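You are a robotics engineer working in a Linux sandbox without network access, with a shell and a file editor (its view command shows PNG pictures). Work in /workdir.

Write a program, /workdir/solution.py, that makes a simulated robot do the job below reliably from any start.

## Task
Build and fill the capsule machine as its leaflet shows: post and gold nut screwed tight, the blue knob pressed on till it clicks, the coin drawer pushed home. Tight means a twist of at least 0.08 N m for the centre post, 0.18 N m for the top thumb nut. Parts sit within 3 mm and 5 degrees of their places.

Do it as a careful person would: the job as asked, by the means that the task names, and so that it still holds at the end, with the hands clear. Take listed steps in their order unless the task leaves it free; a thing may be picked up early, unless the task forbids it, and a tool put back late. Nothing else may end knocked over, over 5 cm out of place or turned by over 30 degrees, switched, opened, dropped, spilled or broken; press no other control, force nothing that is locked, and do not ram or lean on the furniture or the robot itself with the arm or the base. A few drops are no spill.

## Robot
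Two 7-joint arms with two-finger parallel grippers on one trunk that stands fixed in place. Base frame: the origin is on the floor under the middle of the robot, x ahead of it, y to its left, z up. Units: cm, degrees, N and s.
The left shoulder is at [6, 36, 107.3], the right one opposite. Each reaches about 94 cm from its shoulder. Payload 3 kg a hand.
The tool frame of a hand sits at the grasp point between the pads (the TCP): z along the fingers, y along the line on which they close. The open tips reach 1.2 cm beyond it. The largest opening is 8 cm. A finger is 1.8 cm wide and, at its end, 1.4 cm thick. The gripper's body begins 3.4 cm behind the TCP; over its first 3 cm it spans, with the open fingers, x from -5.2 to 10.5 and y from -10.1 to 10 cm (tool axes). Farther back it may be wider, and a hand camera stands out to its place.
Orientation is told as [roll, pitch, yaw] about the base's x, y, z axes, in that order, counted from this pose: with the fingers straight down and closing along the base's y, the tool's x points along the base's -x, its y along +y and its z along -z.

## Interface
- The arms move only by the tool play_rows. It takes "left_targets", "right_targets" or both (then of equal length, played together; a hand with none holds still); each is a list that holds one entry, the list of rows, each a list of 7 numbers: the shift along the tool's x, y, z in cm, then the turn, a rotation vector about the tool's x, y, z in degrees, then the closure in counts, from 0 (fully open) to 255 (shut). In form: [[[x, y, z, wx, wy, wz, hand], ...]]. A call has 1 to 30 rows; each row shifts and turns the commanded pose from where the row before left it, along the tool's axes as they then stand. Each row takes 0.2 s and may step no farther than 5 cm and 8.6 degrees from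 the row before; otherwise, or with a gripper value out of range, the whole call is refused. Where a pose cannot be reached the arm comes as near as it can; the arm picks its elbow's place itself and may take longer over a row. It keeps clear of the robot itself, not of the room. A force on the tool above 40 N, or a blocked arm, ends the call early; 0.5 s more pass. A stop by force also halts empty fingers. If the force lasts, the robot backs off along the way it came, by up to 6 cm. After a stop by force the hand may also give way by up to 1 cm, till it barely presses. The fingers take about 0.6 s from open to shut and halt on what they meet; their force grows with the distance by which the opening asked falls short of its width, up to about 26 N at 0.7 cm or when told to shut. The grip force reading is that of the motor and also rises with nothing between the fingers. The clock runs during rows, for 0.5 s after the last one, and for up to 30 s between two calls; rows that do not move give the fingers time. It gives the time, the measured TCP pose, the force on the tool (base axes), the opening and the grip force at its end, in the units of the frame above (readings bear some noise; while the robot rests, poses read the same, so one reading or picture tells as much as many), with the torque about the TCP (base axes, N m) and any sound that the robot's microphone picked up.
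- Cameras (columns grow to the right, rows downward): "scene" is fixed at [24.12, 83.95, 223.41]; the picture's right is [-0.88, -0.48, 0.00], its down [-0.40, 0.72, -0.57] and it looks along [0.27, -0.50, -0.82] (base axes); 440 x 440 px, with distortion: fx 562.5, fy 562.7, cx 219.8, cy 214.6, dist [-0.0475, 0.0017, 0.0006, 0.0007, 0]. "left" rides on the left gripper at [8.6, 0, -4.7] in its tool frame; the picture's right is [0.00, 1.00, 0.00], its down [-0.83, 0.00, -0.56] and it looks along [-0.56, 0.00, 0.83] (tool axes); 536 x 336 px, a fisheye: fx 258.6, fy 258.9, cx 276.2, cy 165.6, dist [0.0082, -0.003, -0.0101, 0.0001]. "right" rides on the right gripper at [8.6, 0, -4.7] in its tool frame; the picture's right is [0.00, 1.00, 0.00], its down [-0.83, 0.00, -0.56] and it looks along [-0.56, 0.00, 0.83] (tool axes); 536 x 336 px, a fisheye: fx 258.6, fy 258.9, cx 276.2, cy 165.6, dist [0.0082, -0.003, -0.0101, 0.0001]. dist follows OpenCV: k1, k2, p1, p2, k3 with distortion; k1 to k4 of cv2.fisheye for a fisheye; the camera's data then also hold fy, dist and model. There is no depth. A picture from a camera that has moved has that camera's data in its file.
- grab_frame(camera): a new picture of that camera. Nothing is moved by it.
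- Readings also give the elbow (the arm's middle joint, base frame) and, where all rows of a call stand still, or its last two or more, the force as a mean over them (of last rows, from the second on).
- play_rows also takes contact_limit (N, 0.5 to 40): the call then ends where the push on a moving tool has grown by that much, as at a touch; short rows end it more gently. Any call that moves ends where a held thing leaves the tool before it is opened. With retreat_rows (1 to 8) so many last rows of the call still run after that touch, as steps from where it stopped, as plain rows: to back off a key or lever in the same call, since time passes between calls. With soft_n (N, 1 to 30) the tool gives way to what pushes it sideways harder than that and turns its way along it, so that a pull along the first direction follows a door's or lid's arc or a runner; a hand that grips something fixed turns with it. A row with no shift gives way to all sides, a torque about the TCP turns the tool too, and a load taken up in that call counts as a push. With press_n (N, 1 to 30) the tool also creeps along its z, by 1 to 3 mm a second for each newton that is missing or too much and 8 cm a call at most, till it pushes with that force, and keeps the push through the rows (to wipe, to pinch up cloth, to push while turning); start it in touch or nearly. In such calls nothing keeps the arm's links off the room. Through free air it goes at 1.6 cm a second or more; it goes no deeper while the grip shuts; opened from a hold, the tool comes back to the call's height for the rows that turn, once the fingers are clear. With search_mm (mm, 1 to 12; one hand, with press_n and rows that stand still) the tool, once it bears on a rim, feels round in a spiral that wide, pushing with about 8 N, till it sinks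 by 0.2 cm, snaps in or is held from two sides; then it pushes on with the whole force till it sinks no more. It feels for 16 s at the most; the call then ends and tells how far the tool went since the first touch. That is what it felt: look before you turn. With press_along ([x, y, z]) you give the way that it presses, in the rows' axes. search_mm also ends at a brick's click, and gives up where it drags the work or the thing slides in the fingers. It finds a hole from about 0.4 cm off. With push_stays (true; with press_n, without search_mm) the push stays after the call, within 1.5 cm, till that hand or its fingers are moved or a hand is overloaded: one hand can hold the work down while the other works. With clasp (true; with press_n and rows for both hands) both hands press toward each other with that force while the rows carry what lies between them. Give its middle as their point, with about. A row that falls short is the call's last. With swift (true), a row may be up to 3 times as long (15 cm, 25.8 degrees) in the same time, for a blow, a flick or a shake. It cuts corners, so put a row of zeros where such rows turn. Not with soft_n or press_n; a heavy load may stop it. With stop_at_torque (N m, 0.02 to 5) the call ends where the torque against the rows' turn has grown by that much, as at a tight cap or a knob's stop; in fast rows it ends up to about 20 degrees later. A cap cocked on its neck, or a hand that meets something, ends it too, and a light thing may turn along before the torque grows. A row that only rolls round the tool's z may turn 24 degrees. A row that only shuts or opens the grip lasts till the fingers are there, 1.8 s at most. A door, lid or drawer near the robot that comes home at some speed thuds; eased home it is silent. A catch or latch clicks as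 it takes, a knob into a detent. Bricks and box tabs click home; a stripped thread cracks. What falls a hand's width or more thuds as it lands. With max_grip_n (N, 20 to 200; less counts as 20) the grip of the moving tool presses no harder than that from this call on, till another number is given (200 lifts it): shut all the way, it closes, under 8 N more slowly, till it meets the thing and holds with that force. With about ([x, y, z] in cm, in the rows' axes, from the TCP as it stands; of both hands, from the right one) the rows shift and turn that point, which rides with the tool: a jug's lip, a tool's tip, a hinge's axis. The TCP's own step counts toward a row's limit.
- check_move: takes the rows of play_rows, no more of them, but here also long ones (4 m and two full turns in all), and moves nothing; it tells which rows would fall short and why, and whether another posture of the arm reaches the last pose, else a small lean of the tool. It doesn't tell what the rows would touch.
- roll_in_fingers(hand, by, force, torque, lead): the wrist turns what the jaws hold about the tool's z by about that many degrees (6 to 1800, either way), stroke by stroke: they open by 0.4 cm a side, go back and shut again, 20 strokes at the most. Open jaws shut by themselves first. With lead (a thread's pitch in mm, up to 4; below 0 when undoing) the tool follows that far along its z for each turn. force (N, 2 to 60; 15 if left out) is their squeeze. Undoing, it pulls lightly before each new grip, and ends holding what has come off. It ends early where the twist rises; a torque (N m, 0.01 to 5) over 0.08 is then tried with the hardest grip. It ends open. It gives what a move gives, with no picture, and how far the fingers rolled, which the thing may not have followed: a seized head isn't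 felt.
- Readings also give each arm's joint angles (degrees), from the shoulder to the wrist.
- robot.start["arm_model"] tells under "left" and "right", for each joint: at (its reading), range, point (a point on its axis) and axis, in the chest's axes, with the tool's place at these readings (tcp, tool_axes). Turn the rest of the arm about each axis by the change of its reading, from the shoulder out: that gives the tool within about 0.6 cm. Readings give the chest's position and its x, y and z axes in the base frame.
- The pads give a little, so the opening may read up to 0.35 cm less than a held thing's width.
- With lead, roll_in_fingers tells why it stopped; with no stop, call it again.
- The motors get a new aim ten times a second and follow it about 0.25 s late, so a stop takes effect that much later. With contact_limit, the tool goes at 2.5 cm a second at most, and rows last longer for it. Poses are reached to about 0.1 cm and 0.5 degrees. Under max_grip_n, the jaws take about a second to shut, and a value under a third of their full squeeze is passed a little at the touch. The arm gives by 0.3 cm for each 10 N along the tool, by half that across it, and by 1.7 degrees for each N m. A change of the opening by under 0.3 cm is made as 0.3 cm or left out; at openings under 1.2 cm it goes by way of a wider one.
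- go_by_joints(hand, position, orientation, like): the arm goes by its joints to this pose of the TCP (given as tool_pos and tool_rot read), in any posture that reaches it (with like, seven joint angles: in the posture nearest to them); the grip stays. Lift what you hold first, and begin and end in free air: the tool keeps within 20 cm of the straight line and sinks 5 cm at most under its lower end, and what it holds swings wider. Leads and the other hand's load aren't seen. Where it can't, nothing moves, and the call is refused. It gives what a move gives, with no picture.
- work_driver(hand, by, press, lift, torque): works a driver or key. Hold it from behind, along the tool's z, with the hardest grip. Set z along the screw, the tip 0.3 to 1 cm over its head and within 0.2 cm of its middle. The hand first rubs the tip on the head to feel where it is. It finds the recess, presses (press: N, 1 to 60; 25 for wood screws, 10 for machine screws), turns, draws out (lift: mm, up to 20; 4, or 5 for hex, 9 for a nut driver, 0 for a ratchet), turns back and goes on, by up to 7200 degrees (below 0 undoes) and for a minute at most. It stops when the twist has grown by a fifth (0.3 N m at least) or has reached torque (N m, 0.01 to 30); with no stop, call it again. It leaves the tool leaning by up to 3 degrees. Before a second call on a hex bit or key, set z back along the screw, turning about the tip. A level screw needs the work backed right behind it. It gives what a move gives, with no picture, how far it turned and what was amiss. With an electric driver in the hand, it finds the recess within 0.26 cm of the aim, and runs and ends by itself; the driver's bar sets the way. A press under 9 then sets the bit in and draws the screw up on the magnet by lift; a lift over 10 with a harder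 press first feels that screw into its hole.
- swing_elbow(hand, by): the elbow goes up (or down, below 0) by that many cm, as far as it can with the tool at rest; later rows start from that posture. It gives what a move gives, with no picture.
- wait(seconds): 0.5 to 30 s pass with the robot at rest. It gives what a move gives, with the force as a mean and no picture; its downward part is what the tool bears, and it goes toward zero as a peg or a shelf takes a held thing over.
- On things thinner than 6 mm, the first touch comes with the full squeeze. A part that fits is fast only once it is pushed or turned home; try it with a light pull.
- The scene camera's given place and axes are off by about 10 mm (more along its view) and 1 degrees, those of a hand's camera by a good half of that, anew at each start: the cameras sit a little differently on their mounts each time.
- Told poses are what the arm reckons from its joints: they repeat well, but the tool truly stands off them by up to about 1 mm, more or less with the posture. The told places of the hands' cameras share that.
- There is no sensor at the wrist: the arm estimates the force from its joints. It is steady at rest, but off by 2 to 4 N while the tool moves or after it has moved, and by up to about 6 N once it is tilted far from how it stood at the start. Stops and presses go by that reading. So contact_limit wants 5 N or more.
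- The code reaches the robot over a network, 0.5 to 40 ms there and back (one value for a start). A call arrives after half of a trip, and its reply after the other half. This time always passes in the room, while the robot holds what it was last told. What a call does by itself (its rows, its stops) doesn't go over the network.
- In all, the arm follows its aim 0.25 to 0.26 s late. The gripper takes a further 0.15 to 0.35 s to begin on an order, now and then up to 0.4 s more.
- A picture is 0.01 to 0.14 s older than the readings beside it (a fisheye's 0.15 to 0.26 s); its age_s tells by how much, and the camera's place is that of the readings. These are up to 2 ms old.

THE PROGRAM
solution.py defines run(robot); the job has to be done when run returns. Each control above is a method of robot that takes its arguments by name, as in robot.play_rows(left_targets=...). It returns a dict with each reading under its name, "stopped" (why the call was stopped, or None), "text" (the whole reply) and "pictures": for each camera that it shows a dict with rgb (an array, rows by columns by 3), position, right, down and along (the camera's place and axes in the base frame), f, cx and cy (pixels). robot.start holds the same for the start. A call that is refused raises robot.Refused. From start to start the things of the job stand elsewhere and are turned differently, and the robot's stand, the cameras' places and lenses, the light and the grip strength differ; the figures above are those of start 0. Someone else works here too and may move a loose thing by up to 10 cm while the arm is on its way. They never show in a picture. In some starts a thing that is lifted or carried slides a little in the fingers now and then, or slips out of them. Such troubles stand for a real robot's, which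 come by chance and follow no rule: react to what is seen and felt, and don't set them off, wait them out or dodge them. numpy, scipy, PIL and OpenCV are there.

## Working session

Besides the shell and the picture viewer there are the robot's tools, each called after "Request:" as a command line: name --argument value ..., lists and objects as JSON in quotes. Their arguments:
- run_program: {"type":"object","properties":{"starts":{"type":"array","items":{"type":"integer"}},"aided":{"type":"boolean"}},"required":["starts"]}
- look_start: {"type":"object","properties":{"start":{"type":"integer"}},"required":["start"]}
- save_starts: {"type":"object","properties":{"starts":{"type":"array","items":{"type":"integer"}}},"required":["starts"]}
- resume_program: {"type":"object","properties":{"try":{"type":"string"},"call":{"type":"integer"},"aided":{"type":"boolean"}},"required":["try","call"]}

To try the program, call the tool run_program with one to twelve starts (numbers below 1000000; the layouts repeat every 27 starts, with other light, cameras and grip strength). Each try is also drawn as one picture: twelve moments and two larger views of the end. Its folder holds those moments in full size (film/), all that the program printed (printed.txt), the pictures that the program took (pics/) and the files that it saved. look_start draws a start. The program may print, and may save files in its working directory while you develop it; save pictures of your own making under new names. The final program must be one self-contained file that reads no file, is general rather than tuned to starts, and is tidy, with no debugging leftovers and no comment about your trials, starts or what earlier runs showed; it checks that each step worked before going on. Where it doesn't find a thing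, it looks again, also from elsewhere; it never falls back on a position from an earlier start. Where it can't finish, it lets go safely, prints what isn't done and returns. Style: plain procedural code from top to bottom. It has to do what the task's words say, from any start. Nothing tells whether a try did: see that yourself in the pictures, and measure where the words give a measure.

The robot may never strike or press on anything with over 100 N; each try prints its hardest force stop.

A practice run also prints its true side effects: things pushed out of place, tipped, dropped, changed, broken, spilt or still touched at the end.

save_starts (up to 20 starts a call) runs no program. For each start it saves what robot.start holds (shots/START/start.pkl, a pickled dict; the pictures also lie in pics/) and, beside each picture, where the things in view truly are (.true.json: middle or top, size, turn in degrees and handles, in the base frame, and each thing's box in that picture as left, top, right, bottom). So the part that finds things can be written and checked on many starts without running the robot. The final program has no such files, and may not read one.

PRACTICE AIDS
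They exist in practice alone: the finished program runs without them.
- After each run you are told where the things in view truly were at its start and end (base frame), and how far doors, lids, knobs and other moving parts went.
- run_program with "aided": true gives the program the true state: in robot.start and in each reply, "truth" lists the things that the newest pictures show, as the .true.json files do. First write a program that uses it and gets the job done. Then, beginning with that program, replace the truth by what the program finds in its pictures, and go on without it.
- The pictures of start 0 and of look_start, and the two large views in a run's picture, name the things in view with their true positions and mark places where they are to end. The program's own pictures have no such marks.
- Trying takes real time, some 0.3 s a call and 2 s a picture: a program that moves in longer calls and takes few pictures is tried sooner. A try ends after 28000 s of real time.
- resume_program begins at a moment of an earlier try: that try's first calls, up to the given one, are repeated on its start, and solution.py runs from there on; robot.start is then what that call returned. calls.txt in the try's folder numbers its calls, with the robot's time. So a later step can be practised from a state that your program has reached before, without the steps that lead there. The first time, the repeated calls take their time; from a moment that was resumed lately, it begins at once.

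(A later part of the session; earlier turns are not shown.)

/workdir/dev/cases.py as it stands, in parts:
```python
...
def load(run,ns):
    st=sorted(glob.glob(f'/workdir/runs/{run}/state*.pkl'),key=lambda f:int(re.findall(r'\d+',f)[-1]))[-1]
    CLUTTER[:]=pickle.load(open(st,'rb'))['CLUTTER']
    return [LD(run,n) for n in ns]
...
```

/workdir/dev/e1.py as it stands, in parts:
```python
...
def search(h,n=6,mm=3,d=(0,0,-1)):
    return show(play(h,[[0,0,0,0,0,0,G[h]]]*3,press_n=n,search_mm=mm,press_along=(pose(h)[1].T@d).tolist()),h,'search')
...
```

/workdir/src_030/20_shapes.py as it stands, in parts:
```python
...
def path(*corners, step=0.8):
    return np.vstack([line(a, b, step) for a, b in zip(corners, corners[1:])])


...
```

```bash
cd /workdir; for d in runs/029_* runs/027_* runs/026_*; do python3 - $d <<'E'
import sys,re
try: t=open(sys.argv[1]+'/log.txt').read()
except: sys.exit()
v=[float(x) for x in re.findall(r'twist (-?[\d.]+)',t)]
print(sys.argv[1][5:],' '.join('%.2f'%(a-b) for a,b in zip(v[::2],v[1::2])))
E
done; sed -n '/== spin_post/,/== seat_part tube/p' runs/029_start54/log.txt | cut -c1-260 | head -40
```

```text
029_start43 0.19 0.33
029_start45 0.27 -0.00 0.06 0.07 -0.13
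029_start47 0.34
029_start48 
029_start54 0.17 0.10
029_start55 0.17 0.17
029_start56 0.09 0.00
029_start57 0.12 0.19
029_start58 0.12 0.09
029_start59 0.19 0.23
029_start60 0.33 0.16
029_start62 0.21
027_start14 0.15 0.15
027_start15 -0.03 0.05 0.13 0.10
027_start16 0.12 0.10
027_start17 0.02 -0.02 0.19
027_start18 
027_start19 0.08 0.24
027_start20 -0.01 0.11 0.04 0.10 0.15
027_start21 
027_start22 0.04 0.05 0.09 0.01 0.19 0.05 0.00 0.07
027_start23 0.10 0.08 0.09 0.05 0.03 0.06 0.07 0.09 0.13 0.11
026_start10 0.30 0.24
026_start11 0.18 0.17
026_start12 0.36 0.13
026_start13 -0.05 0.07
026_start29 0.14 0.07 0.10 0.12 0.10 0.12 0.07 0.12 0.14
026_start33 0.16 0.11
026_start4 
026_start40 
026_start7 0.06 0.14 0.18
026_start9 0.07 0.14 0.16
 347.3 #226 == spin_post
 360.1 #232    look 53 right [75.99 -7.92 93.96]
 360.1 #232      refit base sup 0.95 seen 221 match 0.94 moved [ 0.02 -0.03  0.  ] 
 361.0 #234     play right {'contact_limit': 8} [76.15, -7.95, 89.97] F [1.2, 0.6, -0.2] M [-0.19, 0.13, 0.05] w 2.01
 363.6 #235     roll right {'by': 1400, 'force': 15, 'torque': 0.05, 'lead': 1} [76.03, -7.98, 89.95] F [-1.4, 1.2, -1.0] M [-0.3, -0.19, -0.04] w 1.25 fingers rolled: 401.0 strokes: 11
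 434.6 #236     roll right {'by': 999.0, 'force': 15, 'torque': 0.05, 'lead': 1} [76.09, -8.0, 89.85] F [-1.5, 0.9, -0.3] M [-0.19, -0.14, -0.02] w 1.25 fingers rolled: 357.0 strokes: 11
 499.5 #237     roll right {'by': 642.0, 'force': 15, 'torque': 0.05, 'lead': 1} [76.1, -7.98, 89.8] F [0.4, 1.3, -0.5] M [-0.3, 0.07, -0.09] w 1.25 fingers rolled: 497.0 strokes: 10
 563.2 #238     roll right {'by': 145.0, 'force': 15, 'torque': 0.05, 'lead': 1} [76.07, -7.97, 89.81] F [-0.1, 0.8, -2.1] M [-0.05, 0.03, 0.0] w 1.25 fingers rolled: 145.0 strokes: 4
 590.6 #239 == tighten_post
 601.9 #245    look 54 right [76.01 -7.98 89.78]
 601.9 #245      refit base sup 0.99 seen 107 match 0.96 moved [-0.   -0.07  0.  ] 
 602.8 #247     play right {'contact_limit': 8} [76.08, -8.04, 85.83] F [-1.5, 0.6, -1.2] M [-0.16, -0.25, 0.08] w 3.04
 607.3 #250    look 55 right [76.08 -8.03 85.86]
 607.3 #250      refit base sup 1.00 seen 103 match 0.96 moved [-0.04 -0.03  0.  ] 
 609.4 #253    look 56 right [76.07 -8.04 85.86]
 609.4 #253      refit base sup 1.00 seen 116 match 0.96 moved [-0.04 -0.03  0.  ] 
 611.5 #256    look 57 right [76.06 -8.04 85.86]
 611.5 #256      refit base sup 0.98 seen 130 match 0.96 moved [-0.05 -0.04  0.  ] 
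 613.5 #259    look 58 right [76.05 -8.05 85.85]
 613.5 #259      refit base sup 0.93 seen 130 match 0.96 moved [-0.06 -0.04  0.  ] 
 615.7 #262    look 59 right [76.05 -8.05 85.85]
 615.7 #262      refit base sup 0.93 seen 134 match 0.96 moved [-0.07 -0.04  0.  ] 
 617.8 #265    look 60 right [76.09 -8.1  85.85]
 617.8 #265      refit base sup 0.90 seen 136 match 0.95 moved [-0.07 -0.02  0.  ] 
 621.0 #268     twist 0.060 yaw 126.5 w 1.56 F [-0.7, 0.3, -0.6]
 625.3 #272     twist -0.107 yaw 126.0 w 2.66 F [-1.4, 2.3, -0.6]
 628.8 #276    look 61 right [76.01 -8.03 85.88]
 628.8 #276      refit base sup 1.00 seen 103 match 0.96 moved [ 0.01 -0.04  0.  ] 
 630.9 #279    look 62 right [75.95 -7.98 85.89]
 630.9 #279      refit base sup 0.98 seen 115 match 0.96 moved [ 0.01 -0.02  0.  ] 
 633.0 #282    look 63 right [75.86 -7.94 85.88]
 633.0 #282      refit base sup 0.95 seen 131 match 0.96 moved [-0.02 -0.04  0.  ] 
 635.0 #285    look 64 right [75.9  -7.95 85.88]
 635.0 #285      refit base sup 0.95 seen 132 match 0.96 moved [-0.03 -0.02  0.  ] 
 637.1 #288    look 65 right [75.93 -8.02 85.87]
 637.1 #288      refit base sup 0.92 seen 134 match 0.96 moved [-0.03 -0.09  0.  ] 
 639.2 #291    look 66 right [75.97 -8.05 85.87]
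 639.2 #291      refit base sup 0.90 seen 137 match 0.95 moved [-0.02 -0.1   0.  ] 
 642.4 #294     twist 0.117 yaw 126.8 w 1.52 F [-2.5, 0.7, -1.8]
 646.5 #298     twist 0.013 yaw 126.8 w 2.62 F [-1.3, 1.4, -1.6]
```

```bash
cd /workdir; cat > dev/py.py <<'E'
import sys,glob,pickle,re,os,itertools
for d in sys.argv[1:]:
    if not os.path.exists(d+'/log.txt'): continue
    L=open(d+'/log.txt').read().split('\n')
    out=[];on=False
    for l in L:
        m=re.search(r'== (\w+) ?(\w*)',l)
        if m:
            if m.group(1)=='spin_post' or m.group(2)=='post': on=True
            if on and m.group(1) in('spin_post','tighten_post','screw_nut','press_knob'): out.append('|'+m.group(1)[:5])
            if m.group(1)=='press_knob': break
        if not on: continue
        m=re.search(r'fingers rolled: ([\d.]+)',l)
        if m: out.append('r'+m.group(1)[:-2]+('!' if 'stopped' in l or 'torque asked' in l or 'twist' in l else ''))
        m=re.search(r'look (\d+) ',l)
        if m:
            try: t=pickle.load(open(f'{d}/v{int(m.group(1)):03d}.pkl','rb'))[3]
            except Exception: t=None
            if not t: continue
            p=[u for u in t if u['name']=='centre post']; b=[u for u in t if 'machine base' in u['name']]
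            if p and b and p[0]['centre'][2]<87.6 and p[0]['centre'][2]>86: out.append('%d/%d'%((p[0]['yaw']-b[0]['yaw']+180)%360-180,b[0]['yaw']))
    if any('/' in o for o in out): print(d[5:],' '.join(k+('x%d'%n if (n:=len(list(g)))>1 else '') for k,g in itertools.groupby(out)))
E
python3 dev/py.py runs/022_* runs/023_* runs/024_* runs/026_* | cut -c1-420
```

```text
022_start11 -35/-85 |spin_ -35/-85 r356 r411 r357 r209! |tight -12/-85 -13/-85 -18/-85 -24/-85 -30/-85 -36/-85 -36/-86x4 -35/-87x2 -35/-89x11 |screw -35/-89 r1000 r900 r302! -35/-89 |press
022_start12 -43/-82 |spin_ -43/-82 r891 r297! |tight -23/-82x2 -29/-82 -35/-82 -40/-82 -43/-83 -43/-85x35
022_start2 -45/-86 |spin_ -45/-86 r356 r522 r357 r24! |tight -21/-86 -22/-86 -28/-86 -34/-86 -40/-86 -45/-86x5 -46/-86x25 |screw -46/-86 r1000 r900 r260! -45/-87 |press
022_start3 -9/-90 |spin_ -9/-90 r339 r441 r290! |tight 15/-90x2 9/-90 3/-90 -3/-90 -8/-90 -9/-92x11 |screw -9/-92 r1010 r900 r260! -9/-92 |press
022_start5 -74/-99 |spin_ -74/-99 r396 r610 r151! |tight -50/-99x2 -55/-99 -61/-99 -66/-99 -71/-99 -73/-99x2 -74/-99x4 -74/-100x4 -74/-99x7 |screw -74/-99 r1010 r900 r251! -74/-99 |press
022_start6 -52/-97 |spin_ -52/-97 r416 r492 r387 r105 |tight -28/-96x2 -34/-96 -40/-96 -46/-96 -52/-96x4 -52/-97x24 -52/-98x6 -52/-99x9 -53/-99 -52/-99x9 |screw -52/-99 r1020 r900 r286! -52/-99 |press
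022_start7 -15/-88 |spin_ -15/-88 r530 r419 r106! |tight 7/-88 6/-88x3 1/-88 -5/-88 -11/-88 -15/-89x5 -16/-89 -16/-90x11 |screw -16/-90 r1010 r900 r301! -16/-90x2 r22! -16/-90x2 r1! -16/-90 |screw -16/-90 r1! -15/-91x2 r0! -16/-90x2 r21! -15/-91 |screw -15/-91 r1! -15/-91 |press
022_start8 -94/-82 |spin_ -94/-82 r354 r411 r357 r63! |tight -71/-82x2 -77/-82 -83/-82 -89/-82 -95/-82x4 -94/-83 -95/-83 -95/-84x10 |screw -95/-84 r1010 r900 r260! -95/-84 |press
022_start9 -7/-92 |spin_ -7/-92 r522 r678 r200 |tight 16/-92x2 10/-92 4/-92 -1/-92 -6/-93 -8/-96x7
023_start0 -31/-84x2 |spin_ -31/-84 r580 r476! |tight -9/-84x2 -15/-84 -21/-84 -27/-84 -31/-84x6 -32/-85 -31/-85x16 |screw -31/-85 r1010 r900 r261! -31/-85 |press
023_start10 -46/-82x2 |spin_ -46/-82 r702 r533 r63! |tight -23/-82x2 -29/-82 -35/-82 -40/-82 -45/-82 -46/-82x5 -46/-83x17 |screw -46/-83 r1010 r900 r261! -46/-83 |press
023_start12 -43/-82x2 |spin_ -43/-82 r711 r408! |tight -25/-82x2 -31/-82 -37/-82 -43/-82 -44/-85x16 |screw -44/-85 r1000 r900 r260! -44/-85 |press
023_start28 -93/-93x2 |spin_ -93/-93 r339 r430 r314! |tight -72/-93x2 -77/-93 -84/-93 -89/-93 -93/-93x4 -93/-94x2 -94/-94x4 -93/-95x2 -94/-95x17 |screw -94/-95 r1010 r900 r313! -94/-95 |press
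023_start29 -46/-85x2 |spin_ -46/-85 r628 r356 r297 r119 |tight -22/-85x2 -28/-85 -34/-85 -40/-85 -45/-85 -46/-85x4 -46/-86x3 -45/-87x4 -46/-87x17 -46/-88x7 -46/-89x9 -46/-91x2
023_start30 -9/-92x2 |spin_ -9/-92 r339 r717! |tight 11/-92x2 5/-92 0/-92 -6/-92 -9/-92x4 -9/-93 -8/-94 -9/-94x16 |screw -9/-94 r1010 r900 r260! -9/-95 |press
023_start32 -74/-98x2 |spin_ -74/-98 r339 r356 r372 r142! |tight -51/-98x2 -56/-98 -63/-98 -69/-98 -74/-98x2 -73/-99x3 -73/-100 -73/-101x16 |screw -73/-101 r1000 r900 r260! -73/-101 |press
023_start33 -46/-98x2 |spin_ -46/-98 r820 r298 r282 |tight -21/-98x2 -27/-98 -33/-98 -39/-98 -45/-98 -46/-98x5 -46/-99x17 |screw -46/-99 r1010 r900 r261! -46/-99 |press
023_start4 -90/-94x2 |spin_ -90/-94 r400 r415 r437 r148 |tight -66/-94x2 -71/-94 -77/-94 -81/-94 -85/-94 -90/-94x6 -89/-95x2 -90/-95 -89/-96x5 -90/-96x20 |screw -90/-96 r1010 r900 r261! -90/-96 |press
023_start7 -15/-87x2 |spin_ -15/-87 r576 r473! |tight 8/-87x2 2/-87 -2/-87 -4/-88 -10/-88 -14/-88x6 -15/-88x6 -14/-89x14 -15/-89x4 -14/-90 -15/-89 -14/-90x2 -14/-91x7 -15/-91 -14/-92x11 -14/-93 -15/-93x19 |screw -15/-93 r1010 r900 r260! -15/-93 |press
023_start9 -7/-92x2 |spin_ -7/-92 r409 r358 r488 r145 |tight 17/-92x2 11/-92 5/-92 -1/-92 -7/-92 -8/-92x2 -7/-93x10 -8/-93x12 -8/-94 -7/-94x15 |screw -7/-94 r1010 r900 r261! -8/-94 |press
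026_start10 -31/-82x2 |spin_ -31/-82 r348 r421 r330! |tight -8/-82x2 -14/-82 -20/-82 -26/-82 -31/-82x5 -31/-83x18 |screw -31/-83 r1010 r900 r291! -31/-83 |press
026_start11 -35/-85x2 |spin_ -35/-85 r390 r488 r255! |tight -13/-85x2 -19/-85 -25/-85 -31/-85 -35/-85 -35/-86x2 -35/-87x3 -35/-88 -35/-89x17 |screw -35/-89 r1000 r900 r326! -35/-90 |press
026_start12 -43/-82 -44/-82 |spin_ -44/-82 r527 r478 r82! |tight -20/-82x2 -26/-82 -32/-82 -38/-82 -43/-82 -43/-83x2 -43/-84x2 -44/-85x35
026_start13 -33/-93x2 |spin_ -33/-93 r347 r600 r124! |tight -10/-93x2 -16/-93 -22/-93 -26/-93 -27/-93 -33/-93x2 -33/-94 -33/-95 -32/-95x25 |screw -32/-95 r1010 r900 r260! -32/-95 |press
026_start29 -45/-86x2 |spin_ -45/-86 r629 r416 r298 r57 |tight -20/-86 -21/-85 -27/-85 -33/-85 -39/-85 -45/-85 -46/-85x4 -46/-86x6 -45/-87x7 -46/-87x2 -45/-87 -46/-87 -45/-87 -46/-87x2 -45/-88 -46/-87x3 -45/-88x4 -46/-88 -45/-88 -46/-88x13 -45/-89x22 |screw -45/-89 r1000 r900 r287! -45/-89 |press
026_start33 -46/-97x2 |spin_ -46/-97 r891 r357 r64! |tight -21/-97x2 -27/-97 -33/-97 -39/-97 -45/-97 -46/-97x5 -46/-99x24 |screw -46/-99 r1010 r900 r261! -46/-99 |press
026_start7 -15/-87x2 |spin_ -15/-87 r527 r359 r166! |tight 7/-87x2 1/-87 -5/-87 -10/-87 -15/-87x29 |screw -15/-87 r1000 r900 r301! -15/-87 |press
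026_start9 -8/-92x2 |spin_ -8/-92 r470 r357 r322! |tight 19/-92x2 12/-92 7/-92 1/-92 -5/-92 -8/-92 -7/-93x4 -8/-93x7 -8/-94x16 |screw -8/-94 r1010 r900 r297! -8/-94 |press
```

```bash
cd /workdir; python3 - <<'E'
import numpy as np
# start: base xy,yaw | wheel xy,yaw | capsules | tube | lid | drawer xy,yaw | post xy,yaw, post yaw at start | nut | knob
D={24:((74.2,-7.0,-90),(77.4,-7.0,-90),[(79.8,-9.4),(79.8,-4.6),(75.0,-4.6),(75.0,-9.4)],(77.4,-7.0),(77.4,-7.1),(67.0,-10.3,-90),(77.4,-7.0,176,-79),(77.4,-7.0),(68.0,-10.3)),
25:((73.0,-5.6,-87),(76.1,-5.4,-176),[(73.5,-3.2),(78.7,-7.6),(78.3,-2.8),(73.9,-8.0)],(76.1,-5.4),(76.1,-5.4),(65.9,-9.3,-87),(76.1,-5.5,-135,-64),(76.1,-5.5),(66.9,-9.3)),
26:((73.2,-7.5,-95),(76.3,-7.7,-95),[(74.2,-5.1),(78.9,-5.5),(73.7,-9.9),(78.5,-10.3)],(76.4,-7.7),(76.3,-7.7),(65.7,-10.1,-96),(76.4,-7.7,-144,-80),(76.4,-7.7),(66.7,-10.2)),
61:((73.9,-7.0,-97),(77.0,-7.4,-96),[(79.1,-10.0),(79.6,-5.3),(74.4,-9.5),(74.9,-4.7)],(77.0,-7.4),(77.0,-7.5),(66.3,-9.3,-97),(77.0,-7.4,-112,-75),(77.0,-7.4),(67.3,-9.5)),
63:((71.9,-4.7,-97),(75.0,-5.1,173),[(73.0,-2.4),(77.7,-3.0),(72.4,-7.2),(77.1,-7.7)],(75.0,-5.1),(75.0,-5.1),(64.3,-7.0,-97),(75.0,-5.1,-105,-98),(75.0,-5.1),(65.3,-7.2)),
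64:((75.3,-7.9,-84),(78.4,-7.6,-85),[(81.0,-9.8),(80.6,-5.0),(76.3,-10.2),(75.8,-5.4)],(78.4,-7.5),(78.4,-7.5),(68.4,-11.8,-85),(78.4,-7.6,-114,-76),(78.4,-7.6),(69.4,-11.8)),
65:((74.6,-5.6,-89),(77.8,-5.5,-178),[(80.2,-7.8),(80.1,-3.1),(75.5,-8.0),(75.4,-3.2)],(77.7,-5.6),(77.7,-5.6),(67.4,-9.0,-89),(77.8,-5.5,-154,-65),(77.8,-5.5),(68.4,-9.0)),
66:((68.9,-4.2,-86),(72.1,-4.0,-88),[(74.6,-6.4),(69.6,-1.7),(74.4,-1.6),(69.8,-6.5)],(72.1,-4.0),(72.0,-4.0),(61.9,-8.0,-86),(72.1,-4.0,-131,-88),(72.1,-4.0),(62.9,-7.9)),
67:((74.6,-5.9,-99),(77.8,-6.4,171),[(80.5,-4.4),(75.8,-3.7),(79.8,-9.1),(75.0,-8.3)],(77.7,-6.4),(77.8,-6.4),(67.0,-8.0,-99),(77.8,-6.4,-132,-108),(77.8,-6.4),(68.0,-8.2)),
68:((71.2,-5.3,-98),(74.3,-5.7,173),[(77.0,-3.6),(72.3,-3.0),(76.4,-8.4),(71.7,-7.7)],(74.3,-5.7),(74.4,-5.8),(63.6,-7.5,-98),(74.3,-5.7,-99,-62),(74.3,-5.7),(64.6,-7.7)),
69:((71.2,-7.4,-96),(74.3,-7.7,175),[(72.1,-5.2),(76.9,-5.6),(71.7,-9.9),(76.5,-10.3)],(74.4,-7.7),(74.4,-7.7),(63.6,-9.9,-96),(74.3,-7.7,-95,-74),(74.3,-7.7),(64.6,-10.0)),
71:((74.3,-6.0,-89),(77.5,-5.9,-179),[(79.9,-8.2),(79.8,-3.5),(75.0,-3.6),(75.2,-8.3)],(77.5,-5.9),(77.5,-5.9),(67.1,-9.4,-89),(77.5,-5.9,-95,-82),(77.5,-5.9),(68.1,-9.4))}
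w=lambda a,p:(a+p/2)%p-p/2
for s,(b,wh,caps,tu,li,dr,po,nu,kn) in D.items():
    a=np.radians(b[2]+90);R=np.array([[np.cos(a),-np.sin(a)],[np.sin(a),np.cos(a)]]);o=np.array(b[:2])+R@[3.15,0]
    q=lambda p:(np.array(p[:2])-o)@R
    e=[np.linalg.norm(q(p)) for p in(wh,tu,li,po,nu)]+[np.linalg.norm(np.abs(q(c))-2.4) for c in caps]+[np.linalg.norm(q(dr)-[-10.42,-3.29]),np.linalg.norm(q(kn)-[-9.36,-3.3])]
    print(s,'worst mm %.1f'%(10*max(e)),'wheel deg',w(wh[2]-b[2],90),'drawer deg',dr[2]-b[2],'post off stop',w(po[2]-b[2]-po[3],15))
E
cmp solution.py runs/030_start24/solution.py && echo "solution.py is the tested one"; python3 -c "import solution" && rm -rf __pycache__
```

```text
24 worst mm 1.1 wheel deg 0.0 drawer deg 0 post off stop 0.0
25 worst mm 1.6 wheel deg 1.0 drawer deg 0 post off stop 1.0
26 worst mm 1.0 wheel deg 0.0 drawer deg -1 post off stop 1.0
61 worst mm 1.2 wheel deg 1.0 drawer deg 0 post off stop 0.0
63 worst mm 0.8 wheel deg 0.0 drawer deg 0 post off stop 0.0
64 worst mm 1.3 wheel deg -1.0 drawer deg -1 post off stop 1.0
65 worst mm 1.1 wheel deg 1.0 drawer deg 0 post off stop 0.0
66 worst mm 2.2 wheel deg -2.0 drawer deg 0 post off stop -2.0
67 worst mm 1.0 wheel deg 0.0 drawer deg 0 post off stop 0.0
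68 worst mm 1.2 wheel deg 1.0 drawer deg 0 post off stop 1.0
69 worst mm 1.5 wheel deg 1.0 drawer deg 0 post off stop 0.0
71 worst mm 1.4 wheel deg 0.0 drawer deg 0 post off stop 1.0
solution.py is the tested one
```

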